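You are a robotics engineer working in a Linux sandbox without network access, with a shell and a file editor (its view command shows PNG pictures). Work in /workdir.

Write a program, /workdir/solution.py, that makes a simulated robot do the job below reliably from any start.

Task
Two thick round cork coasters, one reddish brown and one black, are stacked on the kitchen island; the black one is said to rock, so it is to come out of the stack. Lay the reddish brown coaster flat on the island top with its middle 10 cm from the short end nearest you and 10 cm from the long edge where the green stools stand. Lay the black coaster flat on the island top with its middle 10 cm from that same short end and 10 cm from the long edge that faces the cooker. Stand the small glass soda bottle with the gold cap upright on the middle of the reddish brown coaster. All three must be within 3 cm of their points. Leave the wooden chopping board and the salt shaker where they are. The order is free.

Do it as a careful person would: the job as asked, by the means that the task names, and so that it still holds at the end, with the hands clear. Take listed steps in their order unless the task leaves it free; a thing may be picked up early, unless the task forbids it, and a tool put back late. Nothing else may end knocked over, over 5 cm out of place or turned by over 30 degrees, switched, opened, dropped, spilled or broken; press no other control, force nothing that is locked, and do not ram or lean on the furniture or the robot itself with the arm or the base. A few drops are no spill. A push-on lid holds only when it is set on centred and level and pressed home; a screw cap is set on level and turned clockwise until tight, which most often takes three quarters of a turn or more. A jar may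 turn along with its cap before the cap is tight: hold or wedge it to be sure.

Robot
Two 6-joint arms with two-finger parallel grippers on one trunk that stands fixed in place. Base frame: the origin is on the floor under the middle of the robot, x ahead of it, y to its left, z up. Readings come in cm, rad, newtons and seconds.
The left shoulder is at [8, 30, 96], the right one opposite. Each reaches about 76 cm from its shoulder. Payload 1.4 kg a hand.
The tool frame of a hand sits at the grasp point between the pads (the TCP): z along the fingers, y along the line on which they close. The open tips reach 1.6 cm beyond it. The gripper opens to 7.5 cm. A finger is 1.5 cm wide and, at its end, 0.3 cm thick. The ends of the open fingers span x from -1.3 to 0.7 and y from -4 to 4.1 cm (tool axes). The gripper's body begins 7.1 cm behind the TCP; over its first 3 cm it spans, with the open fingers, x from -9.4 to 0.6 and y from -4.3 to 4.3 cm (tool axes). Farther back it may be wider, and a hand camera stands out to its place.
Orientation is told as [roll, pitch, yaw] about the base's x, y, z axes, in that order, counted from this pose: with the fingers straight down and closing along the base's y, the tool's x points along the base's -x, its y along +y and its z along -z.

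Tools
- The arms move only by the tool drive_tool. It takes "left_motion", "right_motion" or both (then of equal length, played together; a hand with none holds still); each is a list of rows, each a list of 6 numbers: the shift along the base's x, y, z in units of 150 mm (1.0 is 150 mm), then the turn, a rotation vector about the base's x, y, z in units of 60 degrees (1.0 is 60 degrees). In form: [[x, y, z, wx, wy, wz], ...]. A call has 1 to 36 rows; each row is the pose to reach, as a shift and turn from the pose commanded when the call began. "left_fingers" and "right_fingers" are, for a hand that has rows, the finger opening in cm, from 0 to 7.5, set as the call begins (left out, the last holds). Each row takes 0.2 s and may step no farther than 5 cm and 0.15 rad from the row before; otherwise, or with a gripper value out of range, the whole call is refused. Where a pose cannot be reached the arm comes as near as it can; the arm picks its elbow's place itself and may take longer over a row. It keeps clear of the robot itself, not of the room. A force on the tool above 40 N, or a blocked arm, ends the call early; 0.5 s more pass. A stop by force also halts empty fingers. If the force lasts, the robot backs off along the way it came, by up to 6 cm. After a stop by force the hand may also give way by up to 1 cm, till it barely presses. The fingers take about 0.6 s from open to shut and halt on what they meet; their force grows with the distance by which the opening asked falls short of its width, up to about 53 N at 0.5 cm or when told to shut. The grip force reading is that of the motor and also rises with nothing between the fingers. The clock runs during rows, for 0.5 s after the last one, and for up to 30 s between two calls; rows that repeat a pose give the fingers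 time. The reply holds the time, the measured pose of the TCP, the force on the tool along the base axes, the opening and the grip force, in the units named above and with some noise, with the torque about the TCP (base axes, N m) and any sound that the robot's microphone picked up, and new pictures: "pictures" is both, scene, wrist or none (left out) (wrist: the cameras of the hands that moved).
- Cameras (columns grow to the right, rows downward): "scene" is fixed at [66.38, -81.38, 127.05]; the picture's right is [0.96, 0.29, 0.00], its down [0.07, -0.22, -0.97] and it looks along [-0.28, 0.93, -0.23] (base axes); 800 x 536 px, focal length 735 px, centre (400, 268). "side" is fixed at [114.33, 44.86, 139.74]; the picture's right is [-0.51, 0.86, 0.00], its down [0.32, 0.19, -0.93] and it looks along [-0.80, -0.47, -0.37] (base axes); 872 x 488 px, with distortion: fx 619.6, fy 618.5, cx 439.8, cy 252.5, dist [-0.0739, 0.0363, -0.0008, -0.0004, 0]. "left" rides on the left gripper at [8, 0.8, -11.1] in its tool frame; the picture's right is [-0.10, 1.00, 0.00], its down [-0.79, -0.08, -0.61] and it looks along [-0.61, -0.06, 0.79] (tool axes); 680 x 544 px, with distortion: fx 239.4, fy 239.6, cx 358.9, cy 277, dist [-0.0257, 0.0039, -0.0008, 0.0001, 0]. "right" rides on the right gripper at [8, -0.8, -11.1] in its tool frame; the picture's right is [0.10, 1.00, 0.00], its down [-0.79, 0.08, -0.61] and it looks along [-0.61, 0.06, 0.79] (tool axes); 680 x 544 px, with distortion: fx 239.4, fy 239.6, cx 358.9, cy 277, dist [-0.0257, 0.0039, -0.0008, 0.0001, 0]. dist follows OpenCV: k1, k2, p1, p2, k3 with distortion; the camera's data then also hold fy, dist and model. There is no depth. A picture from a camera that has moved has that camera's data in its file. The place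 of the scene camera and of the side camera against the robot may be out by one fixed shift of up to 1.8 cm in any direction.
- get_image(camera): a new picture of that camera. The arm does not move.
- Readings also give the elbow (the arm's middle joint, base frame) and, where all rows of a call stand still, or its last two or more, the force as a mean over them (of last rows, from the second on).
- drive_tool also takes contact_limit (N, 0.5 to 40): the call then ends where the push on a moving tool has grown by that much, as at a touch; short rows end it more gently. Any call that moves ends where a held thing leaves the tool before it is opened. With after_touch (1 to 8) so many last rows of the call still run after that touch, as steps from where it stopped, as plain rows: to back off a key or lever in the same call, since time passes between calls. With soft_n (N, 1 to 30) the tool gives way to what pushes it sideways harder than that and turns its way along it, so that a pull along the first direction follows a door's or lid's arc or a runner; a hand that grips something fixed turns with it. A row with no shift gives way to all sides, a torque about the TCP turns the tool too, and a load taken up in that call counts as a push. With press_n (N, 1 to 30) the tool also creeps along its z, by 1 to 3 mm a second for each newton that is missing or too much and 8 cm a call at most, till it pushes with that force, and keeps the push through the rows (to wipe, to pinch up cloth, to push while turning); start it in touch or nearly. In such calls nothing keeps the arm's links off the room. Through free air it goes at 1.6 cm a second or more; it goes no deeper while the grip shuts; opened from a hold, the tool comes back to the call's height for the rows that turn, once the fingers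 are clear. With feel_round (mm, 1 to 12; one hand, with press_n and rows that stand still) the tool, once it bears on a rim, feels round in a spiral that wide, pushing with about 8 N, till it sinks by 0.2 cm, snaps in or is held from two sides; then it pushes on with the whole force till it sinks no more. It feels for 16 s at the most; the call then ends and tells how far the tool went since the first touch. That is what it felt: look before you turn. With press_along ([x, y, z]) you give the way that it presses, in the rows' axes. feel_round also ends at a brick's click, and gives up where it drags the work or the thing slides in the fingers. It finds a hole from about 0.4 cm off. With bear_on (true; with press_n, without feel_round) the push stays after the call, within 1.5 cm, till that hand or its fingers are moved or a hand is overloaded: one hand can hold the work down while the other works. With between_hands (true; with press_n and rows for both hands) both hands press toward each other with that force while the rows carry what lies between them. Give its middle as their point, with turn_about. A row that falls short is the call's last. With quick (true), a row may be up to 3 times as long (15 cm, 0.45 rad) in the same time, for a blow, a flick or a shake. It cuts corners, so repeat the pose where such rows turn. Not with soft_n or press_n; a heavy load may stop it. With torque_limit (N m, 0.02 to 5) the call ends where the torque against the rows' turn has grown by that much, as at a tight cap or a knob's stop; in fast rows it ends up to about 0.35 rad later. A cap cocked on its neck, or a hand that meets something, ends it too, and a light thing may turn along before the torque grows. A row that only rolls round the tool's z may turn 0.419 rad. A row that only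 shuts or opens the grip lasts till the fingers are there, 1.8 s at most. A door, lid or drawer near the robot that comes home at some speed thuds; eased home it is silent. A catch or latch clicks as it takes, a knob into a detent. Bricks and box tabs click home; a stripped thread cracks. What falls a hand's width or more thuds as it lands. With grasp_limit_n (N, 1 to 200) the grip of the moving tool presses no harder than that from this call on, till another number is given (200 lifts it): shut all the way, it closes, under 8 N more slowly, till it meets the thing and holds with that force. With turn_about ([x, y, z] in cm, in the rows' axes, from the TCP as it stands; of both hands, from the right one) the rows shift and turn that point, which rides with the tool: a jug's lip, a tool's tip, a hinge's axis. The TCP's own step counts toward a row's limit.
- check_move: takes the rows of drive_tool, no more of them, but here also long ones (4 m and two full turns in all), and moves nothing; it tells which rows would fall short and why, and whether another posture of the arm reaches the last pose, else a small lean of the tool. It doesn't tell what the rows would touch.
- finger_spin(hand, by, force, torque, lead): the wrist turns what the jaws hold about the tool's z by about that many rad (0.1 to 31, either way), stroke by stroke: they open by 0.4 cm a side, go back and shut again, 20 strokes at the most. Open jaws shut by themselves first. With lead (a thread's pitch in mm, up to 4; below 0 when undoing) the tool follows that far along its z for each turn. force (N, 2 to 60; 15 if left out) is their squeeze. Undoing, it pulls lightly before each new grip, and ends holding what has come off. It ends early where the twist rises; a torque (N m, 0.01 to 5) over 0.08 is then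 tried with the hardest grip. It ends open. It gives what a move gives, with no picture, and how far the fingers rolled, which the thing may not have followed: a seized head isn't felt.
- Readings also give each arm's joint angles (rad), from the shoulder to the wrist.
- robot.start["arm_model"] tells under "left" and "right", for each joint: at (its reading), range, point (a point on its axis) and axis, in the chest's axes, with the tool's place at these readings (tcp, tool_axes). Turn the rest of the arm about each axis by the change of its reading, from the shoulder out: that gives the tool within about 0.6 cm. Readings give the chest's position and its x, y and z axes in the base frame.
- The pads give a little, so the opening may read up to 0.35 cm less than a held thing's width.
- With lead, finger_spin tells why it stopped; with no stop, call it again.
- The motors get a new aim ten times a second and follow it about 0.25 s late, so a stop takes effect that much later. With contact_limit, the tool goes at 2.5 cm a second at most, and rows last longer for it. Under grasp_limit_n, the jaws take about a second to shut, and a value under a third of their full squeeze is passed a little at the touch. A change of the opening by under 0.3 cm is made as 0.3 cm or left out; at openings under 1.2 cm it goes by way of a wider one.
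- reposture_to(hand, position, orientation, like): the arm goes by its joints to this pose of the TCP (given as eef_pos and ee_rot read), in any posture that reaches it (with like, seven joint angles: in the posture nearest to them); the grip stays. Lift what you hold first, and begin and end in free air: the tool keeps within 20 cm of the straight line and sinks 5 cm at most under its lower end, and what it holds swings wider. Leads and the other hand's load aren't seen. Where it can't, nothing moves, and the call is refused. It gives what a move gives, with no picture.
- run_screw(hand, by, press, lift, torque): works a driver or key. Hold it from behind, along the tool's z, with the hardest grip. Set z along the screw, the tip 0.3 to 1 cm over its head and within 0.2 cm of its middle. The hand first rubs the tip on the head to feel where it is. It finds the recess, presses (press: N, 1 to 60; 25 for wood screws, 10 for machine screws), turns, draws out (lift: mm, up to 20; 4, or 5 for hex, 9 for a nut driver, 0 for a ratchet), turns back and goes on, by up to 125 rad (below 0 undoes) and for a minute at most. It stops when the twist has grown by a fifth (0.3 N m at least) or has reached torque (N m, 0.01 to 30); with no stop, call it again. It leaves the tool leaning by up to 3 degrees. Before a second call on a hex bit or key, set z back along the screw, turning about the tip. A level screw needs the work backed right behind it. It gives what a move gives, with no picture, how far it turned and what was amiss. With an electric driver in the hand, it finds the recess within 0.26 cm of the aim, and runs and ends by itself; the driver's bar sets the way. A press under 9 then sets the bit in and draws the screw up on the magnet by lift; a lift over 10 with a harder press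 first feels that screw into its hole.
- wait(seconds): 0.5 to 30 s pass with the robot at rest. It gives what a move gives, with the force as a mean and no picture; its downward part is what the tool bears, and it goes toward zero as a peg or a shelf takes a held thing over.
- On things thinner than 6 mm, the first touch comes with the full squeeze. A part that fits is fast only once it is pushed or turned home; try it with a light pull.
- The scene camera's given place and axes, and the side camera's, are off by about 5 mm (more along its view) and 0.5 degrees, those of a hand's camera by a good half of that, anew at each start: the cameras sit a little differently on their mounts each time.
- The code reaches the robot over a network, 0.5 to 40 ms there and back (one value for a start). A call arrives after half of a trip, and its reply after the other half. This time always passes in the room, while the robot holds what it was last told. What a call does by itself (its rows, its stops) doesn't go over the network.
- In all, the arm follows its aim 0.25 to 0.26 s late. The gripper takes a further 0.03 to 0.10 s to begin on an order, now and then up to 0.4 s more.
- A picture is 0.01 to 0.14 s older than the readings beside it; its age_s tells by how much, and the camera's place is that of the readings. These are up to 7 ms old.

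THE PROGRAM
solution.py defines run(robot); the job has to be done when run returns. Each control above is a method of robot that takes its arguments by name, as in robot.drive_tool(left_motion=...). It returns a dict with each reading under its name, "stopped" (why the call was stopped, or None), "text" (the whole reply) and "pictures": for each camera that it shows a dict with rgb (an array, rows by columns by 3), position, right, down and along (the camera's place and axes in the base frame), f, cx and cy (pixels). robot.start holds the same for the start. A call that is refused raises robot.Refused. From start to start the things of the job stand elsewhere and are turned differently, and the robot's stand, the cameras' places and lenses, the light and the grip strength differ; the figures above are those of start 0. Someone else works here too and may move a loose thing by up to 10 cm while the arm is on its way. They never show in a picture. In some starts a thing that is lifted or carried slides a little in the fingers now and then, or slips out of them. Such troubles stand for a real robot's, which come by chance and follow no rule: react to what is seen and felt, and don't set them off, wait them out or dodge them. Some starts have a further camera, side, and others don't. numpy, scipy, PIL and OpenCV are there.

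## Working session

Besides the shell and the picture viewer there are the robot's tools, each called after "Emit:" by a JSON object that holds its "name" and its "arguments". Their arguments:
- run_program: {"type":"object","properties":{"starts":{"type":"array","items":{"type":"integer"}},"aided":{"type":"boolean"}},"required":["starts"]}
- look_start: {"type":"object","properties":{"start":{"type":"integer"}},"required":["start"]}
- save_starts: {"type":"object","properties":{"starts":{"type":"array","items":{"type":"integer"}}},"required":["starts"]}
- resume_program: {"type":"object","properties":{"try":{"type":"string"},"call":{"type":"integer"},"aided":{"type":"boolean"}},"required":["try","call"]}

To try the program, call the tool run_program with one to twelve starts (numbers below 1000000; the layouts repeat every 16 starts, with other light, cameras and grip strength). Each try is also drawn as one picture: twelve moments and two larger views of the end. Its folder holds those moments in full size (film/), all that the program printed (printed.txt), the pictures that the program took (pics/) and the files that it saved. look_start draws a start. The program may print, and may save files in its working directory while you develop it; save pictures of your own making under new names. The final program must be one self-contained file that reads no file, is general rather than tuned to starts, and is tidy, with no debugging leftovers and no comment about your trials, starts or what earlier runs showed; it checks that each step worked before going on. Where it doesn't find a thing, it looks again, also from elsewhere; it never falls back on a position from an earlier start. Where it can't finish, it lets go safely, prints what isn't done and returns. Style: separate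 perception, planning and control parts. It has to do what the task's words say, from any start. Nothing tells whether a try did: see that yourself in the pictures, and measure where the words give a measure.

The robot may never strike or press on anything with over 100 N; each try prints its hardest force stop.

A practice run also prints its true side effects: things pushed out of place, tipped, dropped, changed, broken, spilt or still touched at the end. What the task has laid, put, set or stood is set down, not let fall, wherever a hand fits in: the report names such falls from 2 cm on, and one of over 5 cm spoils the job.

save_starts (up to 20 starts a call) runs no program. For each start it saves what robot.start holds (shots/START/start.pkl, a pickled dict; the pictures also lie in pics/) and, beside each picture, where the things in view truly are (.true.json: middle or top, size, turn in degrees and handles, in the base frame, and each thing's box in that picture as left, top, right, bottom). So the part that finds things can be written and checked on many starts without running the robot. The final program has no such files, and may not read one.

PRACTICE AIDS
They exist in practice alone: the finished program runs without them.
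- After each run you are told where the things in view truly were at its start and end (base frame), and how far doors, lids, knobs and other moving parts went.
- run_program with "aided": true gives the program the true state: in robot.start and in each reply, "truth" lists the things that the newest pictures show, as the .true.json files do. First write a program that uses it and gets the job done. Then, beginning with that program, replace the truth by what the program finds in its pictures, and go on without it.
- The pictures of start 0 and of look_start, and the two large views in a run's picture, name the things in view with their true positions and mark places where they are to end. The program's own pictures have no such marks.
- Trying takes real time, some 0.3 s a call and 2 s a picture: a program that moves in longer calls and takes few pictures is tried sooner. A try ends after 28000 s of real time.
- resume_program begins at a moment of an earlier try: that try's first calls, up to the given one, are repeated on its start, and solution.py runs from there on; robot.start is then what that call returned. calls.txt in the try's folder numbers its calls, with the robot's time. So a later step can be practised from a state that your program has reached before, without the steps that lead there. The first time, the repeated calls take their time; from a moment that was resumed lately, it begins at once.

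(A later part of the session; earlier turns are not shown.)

View /workdir/runs/008_start1/film.png

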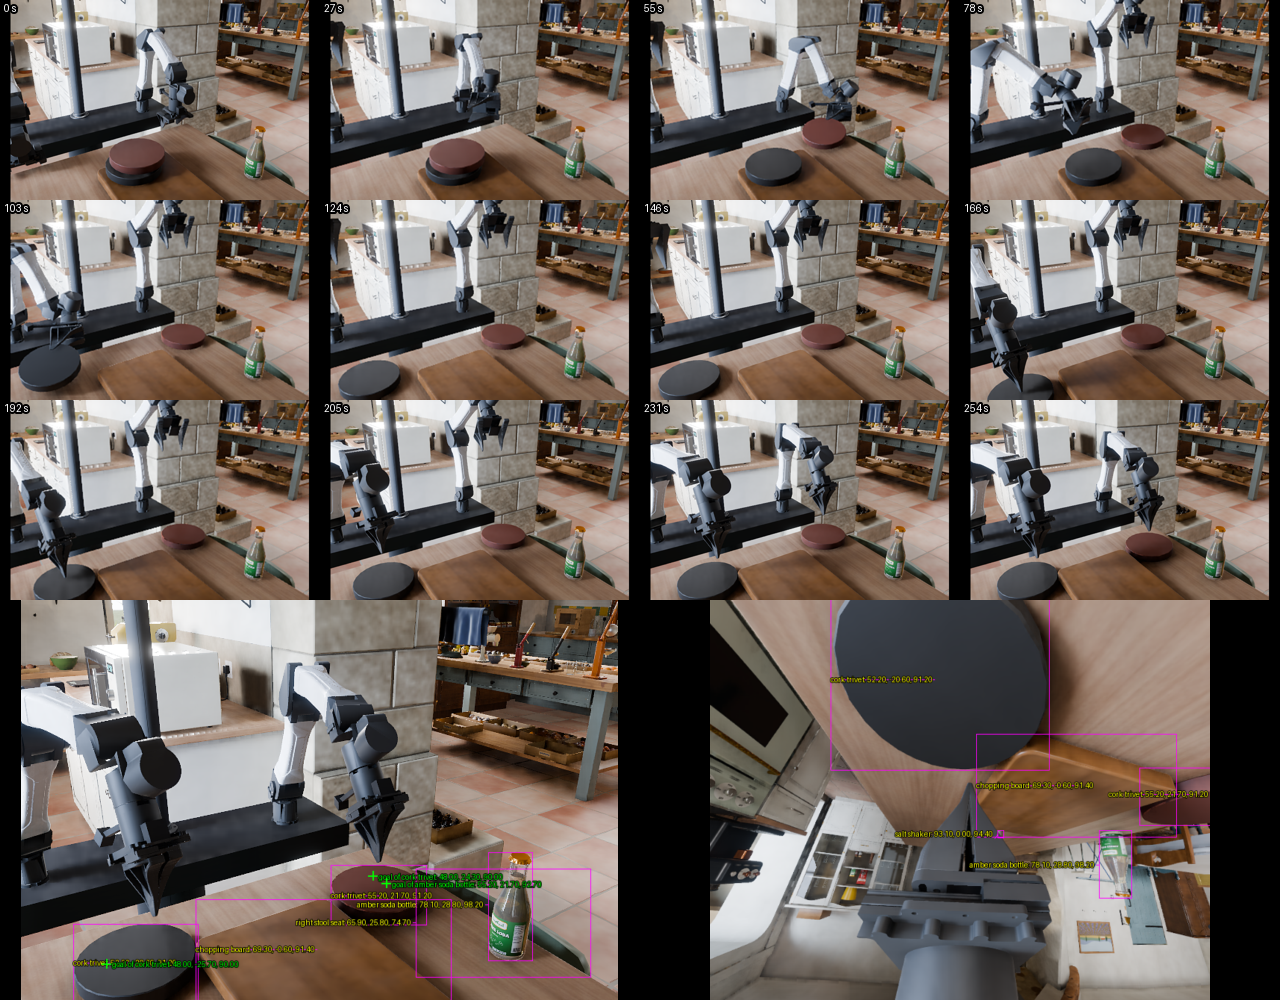

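```bash
cd /workdir; grep -n "" runs/007_start1/log.txt | sed -n '9,200p' | cut -c1-215 | sed 's/| TRUE/|T/' | cut -d: -f2-; tail -14 runs/007_start0/log.txt | grep '^#' | cut -c1-200
```

```text
PLAN red [47.4 24.2 90. ] {'hand': 'left', 'azimuth': -45.0, 'roll': -90.0, 'dip': 5.0, 'depth': 1.8}
#17 27 l travel<pick_up<transfer n14 p[ 46.7   9.4 104.6] dip4 e[0.2 0.  0.7]1.3 f[0. 0. 2.] w5.2 
L2 left:0.76(0.5,0.8) scene:0.75 | red[57.1 -1.2 95.2]t0m0.89 black[58.1 -3.  92.8]t0m0.74 bottle[77.9 28.7 90. ]t0m0.70 |T ambe[78.1, 28.8, 98.2]t0 cork[57.6, -0.7, 96.4]t0 cork[58.6, -2.4, 94.0]t0
#21 31 l move<pick_up<transfer n7 p[47.3  8.3 96.9] dip5 e[-0.3 -0.  -0.1]0.8 f[ 0. -0.  2.] w5.2 
L3 left:0.69(0.3,0.1) scene:0.76 | red[57.1 -1.2 95.2]t0m0.77 black[58.1 -3.  92.8]t0m0.71 bottle[78.  28.6 90. ]t0m0.70 |T ambe[78.1, 28.8, 98.2]t0 cork[57.6, -0.7, 96.4]t0 cork[58.6, -2.4, 94.0]t0
#25 34 l move<reach<pick_up<transfer n7 p[49.3  6.3 97.1] dip5 e[-0.2  0.1 -0. ]0.2 f[-4.  2.  1.] w5.2 
#26 36 l move<reach<pick_up<transfer n8 p[51.5  4.4 97.1] dip5 e[ 0.  0. -0.]0.2 f[-3.  2.  1.] w5.2 
#27 38 l move<pick_up<transfer n3 p[51.5  4.3 96.8] dip6 e[ 0.   0.  -0.9]0.8 f[-1.  2. -2.] w5.2 
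#28 39 l set_fingers<pick_up<transfer n4 p[51.8  4.3 97.5] dip5 e[0.2 0.  0.6]0.9 f[-0.  0. -3.] w2.35 
#29 41 l move<reach<pick_up<transfer n5 p[51.4  4.5 97.8] dip5 e[ 0.  -0.1 -1.5]2.9 f[ 3. -1. -5.] w2.35 
#30 42 l move<reach<pick_up<transfer n5 p[51.3  4.4 99.2] dip3 e[-0.  -0.1 -0.2]0.6 f[ 4. -2. -3.] w2.35 
L4 left:0.70(0.2,0.3) scene:0.77 | red[57.1 -1.3 97.4]t2m0.75 black[58.4 -3.1 92.8]t0m0.82 bottle[78.1 28.6 90. ]t0m0.71 |T ambe[78.1, 28.8, 98.2]t0 cork[57.5, -0.9, 98.6]t1 cork[58.9, -2.6, 94.0]t0
#34 49 l move<transfer n22 p[41.8 29.5 97.7] dip10 e[-0.  -0.2  1.3]2.2 f[-3. -3. -0.] w2.35 
L5 left:0.67(0.5,0.5) scene:0.79 | red[48.  23.2 95.4]t8m0.71 black[58.5 -3.3 92.8]t0m0.85 bottle[78.1 28.5 90. ]t0m0.70 |T ambe[78.1, 28.8, 98.2]t0 cork[48.4, 23.5, 96.5]t9 cork[58.9, -2.6, 94.0]t0
#38 53 l move<reach<transfer n8 p[41.8 30.5 95.6] dip12 e[0.1 0.1 0.2]0.3 f[-2. -2.  1.] w2.35 
#39 55 l move<transfer n5 p[42.  30.6 94.6] dip12 e[0.2 0.2 0.4]1.2 f[-1. -1.  2.] w2.35 
#40 56 l move<transfer n3 p[41.8 30.5 94.5] dip12 e[0.1 0.2 0.1]0.8 f[2. 1. 2.] w2.35 
#41 57 l set_fingers<transfer n4 p[41.7 30.4 94.4] dip12 e[-0.2 -0.2 -0.2]0.7 f[0. 1. 1.] w4.62 
#42 62 l move<reach<transfer n21 p[42.  29.5 93.3] dip31 e[-0.3 -0.3 -0.2]1.6 f[-1. -1. -1.] w4.62 
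#43 63 l move<reach<transfer n3 p[42.1 29.7 93.3] dip33 e[-0.1 -0.1 -0.2]0.9 f[-0. -1. -2.] w4.62 
#44 66 l move<transfer n9 p[40.  32.5 93.3] dip33 e[ 0.2  0.2 -0.1]0.9 f[ 2.  0. -0.] w4.62 
#45 67 l move<transfer n6 p[39.7 32.3 99. ] dip33 e[-0.  -0.  -0.4]0.6 f[-1. -0. -3.] w4.62 
#46 70 l travel n11 p[ 33.4  30.3 123.4] dip42 e[0.4 0.2 0.4]1.1 f[-0.  0. -3.] w7.51 
L6 left:0.70(0.8,0.5) right:0.74(0.1,0.2) scene:0.78 side:0.70 | red[47.4 24.4 90. ]t0m0.87 black[58.4 -3.3 92.8]t0m0.80 bottle[78.1 28.6 90. ]t0m0.59 |T ambe[78.1, 28.8, 98.2]t0 cork[47.8, 24.6, 91.2]t0 cork
PLAN black [ 46.7 -25.8  90. ] {'hand': 'right', 'azimuth': 0.0, 'roll': -90.0, 'dip': 17.0, 'depth': 2.4}
#52 78 r travel<pick_up<transfer n16 p[ 44.3  -3.2 102.4] dip17 e[ 0.1 -0.   0.6]1.0 f[-1.  0.  2.] w5.2 
L7 right:0.83(2.2,2.8) scene:0.80 | red[47.5 24.2 90. ]t0m0.90 black[58.5 -3.3 92.8]t0m0.91 bottle[78.2 28.5 90. ]t0m0.75 |T ambe[78.1, 28.8, 98.2]t0 cork[47.8, 24.6, 91.2]t0 cork[58.9, -2.6, 94.0]t0
#56 82 r move<pick_up<transfer n9 p[45.5 -3.3 94.9] dip17 e[-0.3  0.1  0. ]0.2 f[-1.  1.  1.] w5.2 
L8 right:0.69(0.4,0.6) scene:0.79 | red[47.5 24.1 90. ]t0m0.93 black[58.6 -3.4 92.8]t0m0.83 bottle[78.2 28.4 90. ]t0m0.71 |T ambe[78.1, 28.8, 98.2]t0 cork[47.8, 24.6, 91.2]t0 cork[58.9, -2.6, 94.0]t0
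#60 86 r move<reach<pick_up<transfer n7 p[48.4 -3.6 94.6] dip17 e[-0.1 -0.2 -0.3]0.4 f[-3. -4.  1.] w5.2 
#61 87 r move<reach<pick_up<transfer n2 p[48.5 -3.4 94.9] dip17 e[-0. -0.  0.]0.3 f[-3. -3.  0.] w5.2 
#62 89 r move<reach<pick_up<transfer n8 p[51.7 -3.4 94.9] dip17 e[-0.   0.1  0.1]0.3 f[-4. -3.  0.] w5.2 
#63 91 r move<pick_up<transfer n8 p[51.5 -3.2 95.2] dip12 e[ 0.1  0.2 -0.2]1.8 f[-3. -0.  1.] w5.2 
#64 93 r set_fingers<pick_up<transfer n4 p[51.7 -3.1 96.5] dip9 e[ 0.1 -0.   1.3]3.4 f[-1. -0.  2.] w2.35 
#65 95 r move<reach<pick_up<transfer n8 p[51.1 -3.6 95.8] dip4 e[ 0.2 -0.1 -1.1]2.8 f[ 0. -1.  1.] w2.35 
#66 96 r move<reach<pick_up<transfer n4 p[51.  -3.7 96.3] dip3 e[ 0.  -0.2 -0.7]1.6 f[-1. -3.  0.] w2.35 
#67 98 r move<reach<pick_up<transfer n3 p[50.9 -3.6 96.6] dip2 e[-0.1 -0.1 -0.4]0.8 f[-0. -2. -2.] w2.35 
L9 right:0.61(0.7,0.8) scene:0.77 | red[47.5 24.1 90. ]t0m0.94 black[58.4 -3.9 94.2]t4m0.74 bottle[78.3 28.4 90. ]t0m0.68 |T ambe[78.1, 28.8, 98.2]t0 cork[47.8, 24.6, 91.2]t0 cork[58.9, -3.3, 95.5]t3
#71 104 r move<transfer n18 p[ 40.2 -22.9  96.6] dip11 e[-0.1  0.4  0.4]0.6 f[ 2.  3. -2.] w2.35 
L10 right:0.64(0.6,1.4) scene:0.75 | red[47.5 24.2 90. ]t0m0.93 black[ 46.6 -25.   93.9]t11m0.42 bottle[78.3 28.3 90. ]t0m0.69 |T ambe[78.1, 28.8, 98.2]t0 cork[47.8, 24.6, 91.2]t0 cork[47.9, -24.1, 95.3]t11
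#75 106 r move<reach<transfer n4 p[ 40.7 -23.   95.5] dip12 e[-0.1 -0.   0.3]0.9 f[-2. -1.  0.] w2.35 
#76 108 r move<transfer n5 p[ 40.8 -22.9  94.1] dip12 e[0.1 0.  0.1]0.3 f[-1.  2. -0.] w2.35 
#77 109 r move<transfer n2 p[ 40.8 -23.1  94. ] dip12 e[ 0.  -0.  -0.2]0.3 f[-1.  1. -1.] w2.35 
#78 110 r set_fingers<transfer n4 p[ 40.7 -23.1  94.1] dip12 e[-0. -0.  0.]0.1 f[ 0.  2. -1.] w4.66 
#79 115 r move<reach<transfer n19 p[ 41.2 -23.6  93.2] dip32 e[-0.3 -0.3 -0.4]1.1 f[-0. -0. -3.] w4.66 
#80 116 r move<reach<transfer n3 p[ 41.4 -23.3  93.5] dip32 e[-0.  0.  0.]0.3 f[ 0.  1. -3.] w4.66 
#81 119 r move<transfer n13 p[ 37.1 -21.1  93.9] dip32 e[0.5 0.3 0.5]0.9 f[ 3.  3. -0.] w4.62 
#82 121 r move<transfer n6 p[ 36.2 -21.7  99.1] dip32 e[-0.3 -0.2 -0.4]0.3 f[ 1. -0. -3.] w4.62 
#83 124 r travel n11 p[ 33.4 -30.  123.4] dip42 e[0.3 0.  0.5]1.2 f[ 0.  2. -3.] w7.51 
L11 left:0.71(0.2,0.3) right:0.73(1.7,0.7) scene:0.81 side:0.69 | red[47.4 24.4 90. ]t0m0.90 black[ 47.7 -25.8  90. ]t0m0.75 bottle[78.3 28.4 90. ]t0m0.61 |T ambe[78.1, 28.8, 98.2]t0 cork[47.8, 24.6, 91.2]t0 
PLAN bottle [47.4 24.4 92.4] {'hand': 'left', 'azimuth': -20.0, 'dip': 10.0}
#89 131 l travel<pick_up<transfer n13 p[ 67.6  32.4 107.8] dip10 e[-0.4  0.2  0.9]1.5 f[-1.  0.  2.] w7.51 
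L12 left:0.62(1.3,0.8) scene:0.83 | red[47.4 24.2 90. ]t0m0.93 black[ 47.7 -26.   90. ]t0m0.89 bottle[78.3 28.3 90. ]t0m0.65 |T ambe[78.1, 28.8, 98.2]t0 cork[47.8, 24.6, 91.2]t0 cork[48.4, -24.8, 91.2]t0
#93 134 l move<pick_up<transfer n6 p[ 72.5  30.  103.6] dip10 e[-0.1 -0.3 -0.3]1.3 f[-7. -0. -1.] w7.51 
L13 left:0.53(0.2,0.2) scene:0.83 | red[47.5 24.2 90. ]t0m0.92 black[ 47.8 -26.1  90. ]t0m0.93 bottle[78.4 28.2 90. ]t0m0.63 |T ambe[78.1, 28.8, 98.2]t0 cork[47.8, 24.6, 91.2]t0 cork[48.4, -24.8, 91.2]t0
#97 139 l move<reach<pick_up<transfer n11 p[ 76.7  28.7 103.9] dip10 e[ 0.1 -0.   0.1]0.3 f[-9. -0. -2.] w7.51 
#98 140 l move<reach<pick_up<transfer n5 p[ 78.4  28.3 103.9] dip10 e[0.  0.1 0.1]0.4 f[-10.  -1.  -1.] w7.51 
#99 142 l set_fingers<pick_up<transfer n4 p[ 78.4  28.3 103.9] dip10 e[ 0.  -0.1  0. ]0.0 f[-2.  0.  1.] w2.89 
#100 144 l move<reach<pick_up<transfer n6 p[ 78.2  28.4 104. ] dip10 e[ 0.6 -0.1 -1.6]0.6 f[ 6.  2. -1.] w2.89 
#101 145 l move<reach<pick_up<transfer n5 p[ 77.4  28.4 104.2] dip12 e[-0.1  0.  -1.5]2.3 f[17.  2.  1.] w2.89 
#102 147 l move<reach<pick_up<transfer n4 p[ 77.2  28.5 104.1] dip13 e[-0.3  0.  -1.4]3.0 f[-1. -0. -4.] w2.89 
L14 left:0.51(0.5,0.2) scene:0.85 | red[47.5 24.2 90. ]t0m0.90 black[ 47.8 -26.1  90. ]t0m0.89 bottle[77.2 27.7 90.1]t3m0.60 |T ambe[76.9, 28.7, 98.3]t1 cork[47.8, 24.6, 91.2]t0 cork[48.4, -24.8, 91.2]t0
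#106 154 l move<transfer n25 p[ 47.1  24.  108.5] dip14 e[-0.1 -0.1  0.8]1.1 f[ 4.  1. -2.] w2.89 
L15 left:0.63(0.5,0.5) scene:0.82 | red[47.5 24.2 90. ]t0m0.92 black[ 47.9 -26.1  90. ]t0m0.75 bottle[46.9 24.2 96.2]t6m0.55 |T ambe[46.9, 24.7, 103.2]t2 cork[47.8, 24.6, 91.2]t0 cork[48.4, -24.8, 91.2]t0
#110 158 l move<reach<transfer n8 p[ 46.3  25.  106.4] dip8 e[ 0.  -0.   0.4]0.6 f[ 4. -1. -1.] w2.89 
#111 160 l move<transfer n5 p[ 46.1  24.9 106.4] dip5 e[-0.1 -0.1  1.7]3.2 f[-0. -1.  1.] w2.89 
#112 161 l set_fingers<transfer n4 p[ 46.3  25.  107.2] dip3 e[0.2 0.  0.8]2.0 f[ 0. -1.  1.] w7.51 
#113 164 l move<transfer n13 p[ 41.9  26.6 105.3] dip7 e[ 0.4 -0.1  0.3]0.6 f[ 3. -1.  1.] w7.51 
#114 166 l move<transfer n6 p[ 39.4  27.4 110.3] dip8 e[-0.2  0.1 -0.7]0.9 f[ 2. -1. -3.] w7.51 
#115 168 l travel n6 p[ 33.   29.9 123.5] dip41 e[ 0.  -0.1  0.5]1.0 f[-1. -0. -4.] w7.51 
L16 left:0.71(0.3,0.8) right:0.79(0.7,0.3) scene:0.80 side:0.70 | red[47.5 24.4 90. ]t0m0.84 black[ 47.7 -25.9  90. ]t0m0.82 bottle[47.  24.6 92.4]t0m0.62 |T ambe[47.3, 25.1, 100.7]t0 cork[47.8, 24.6, 91.2]t0
real 413
```

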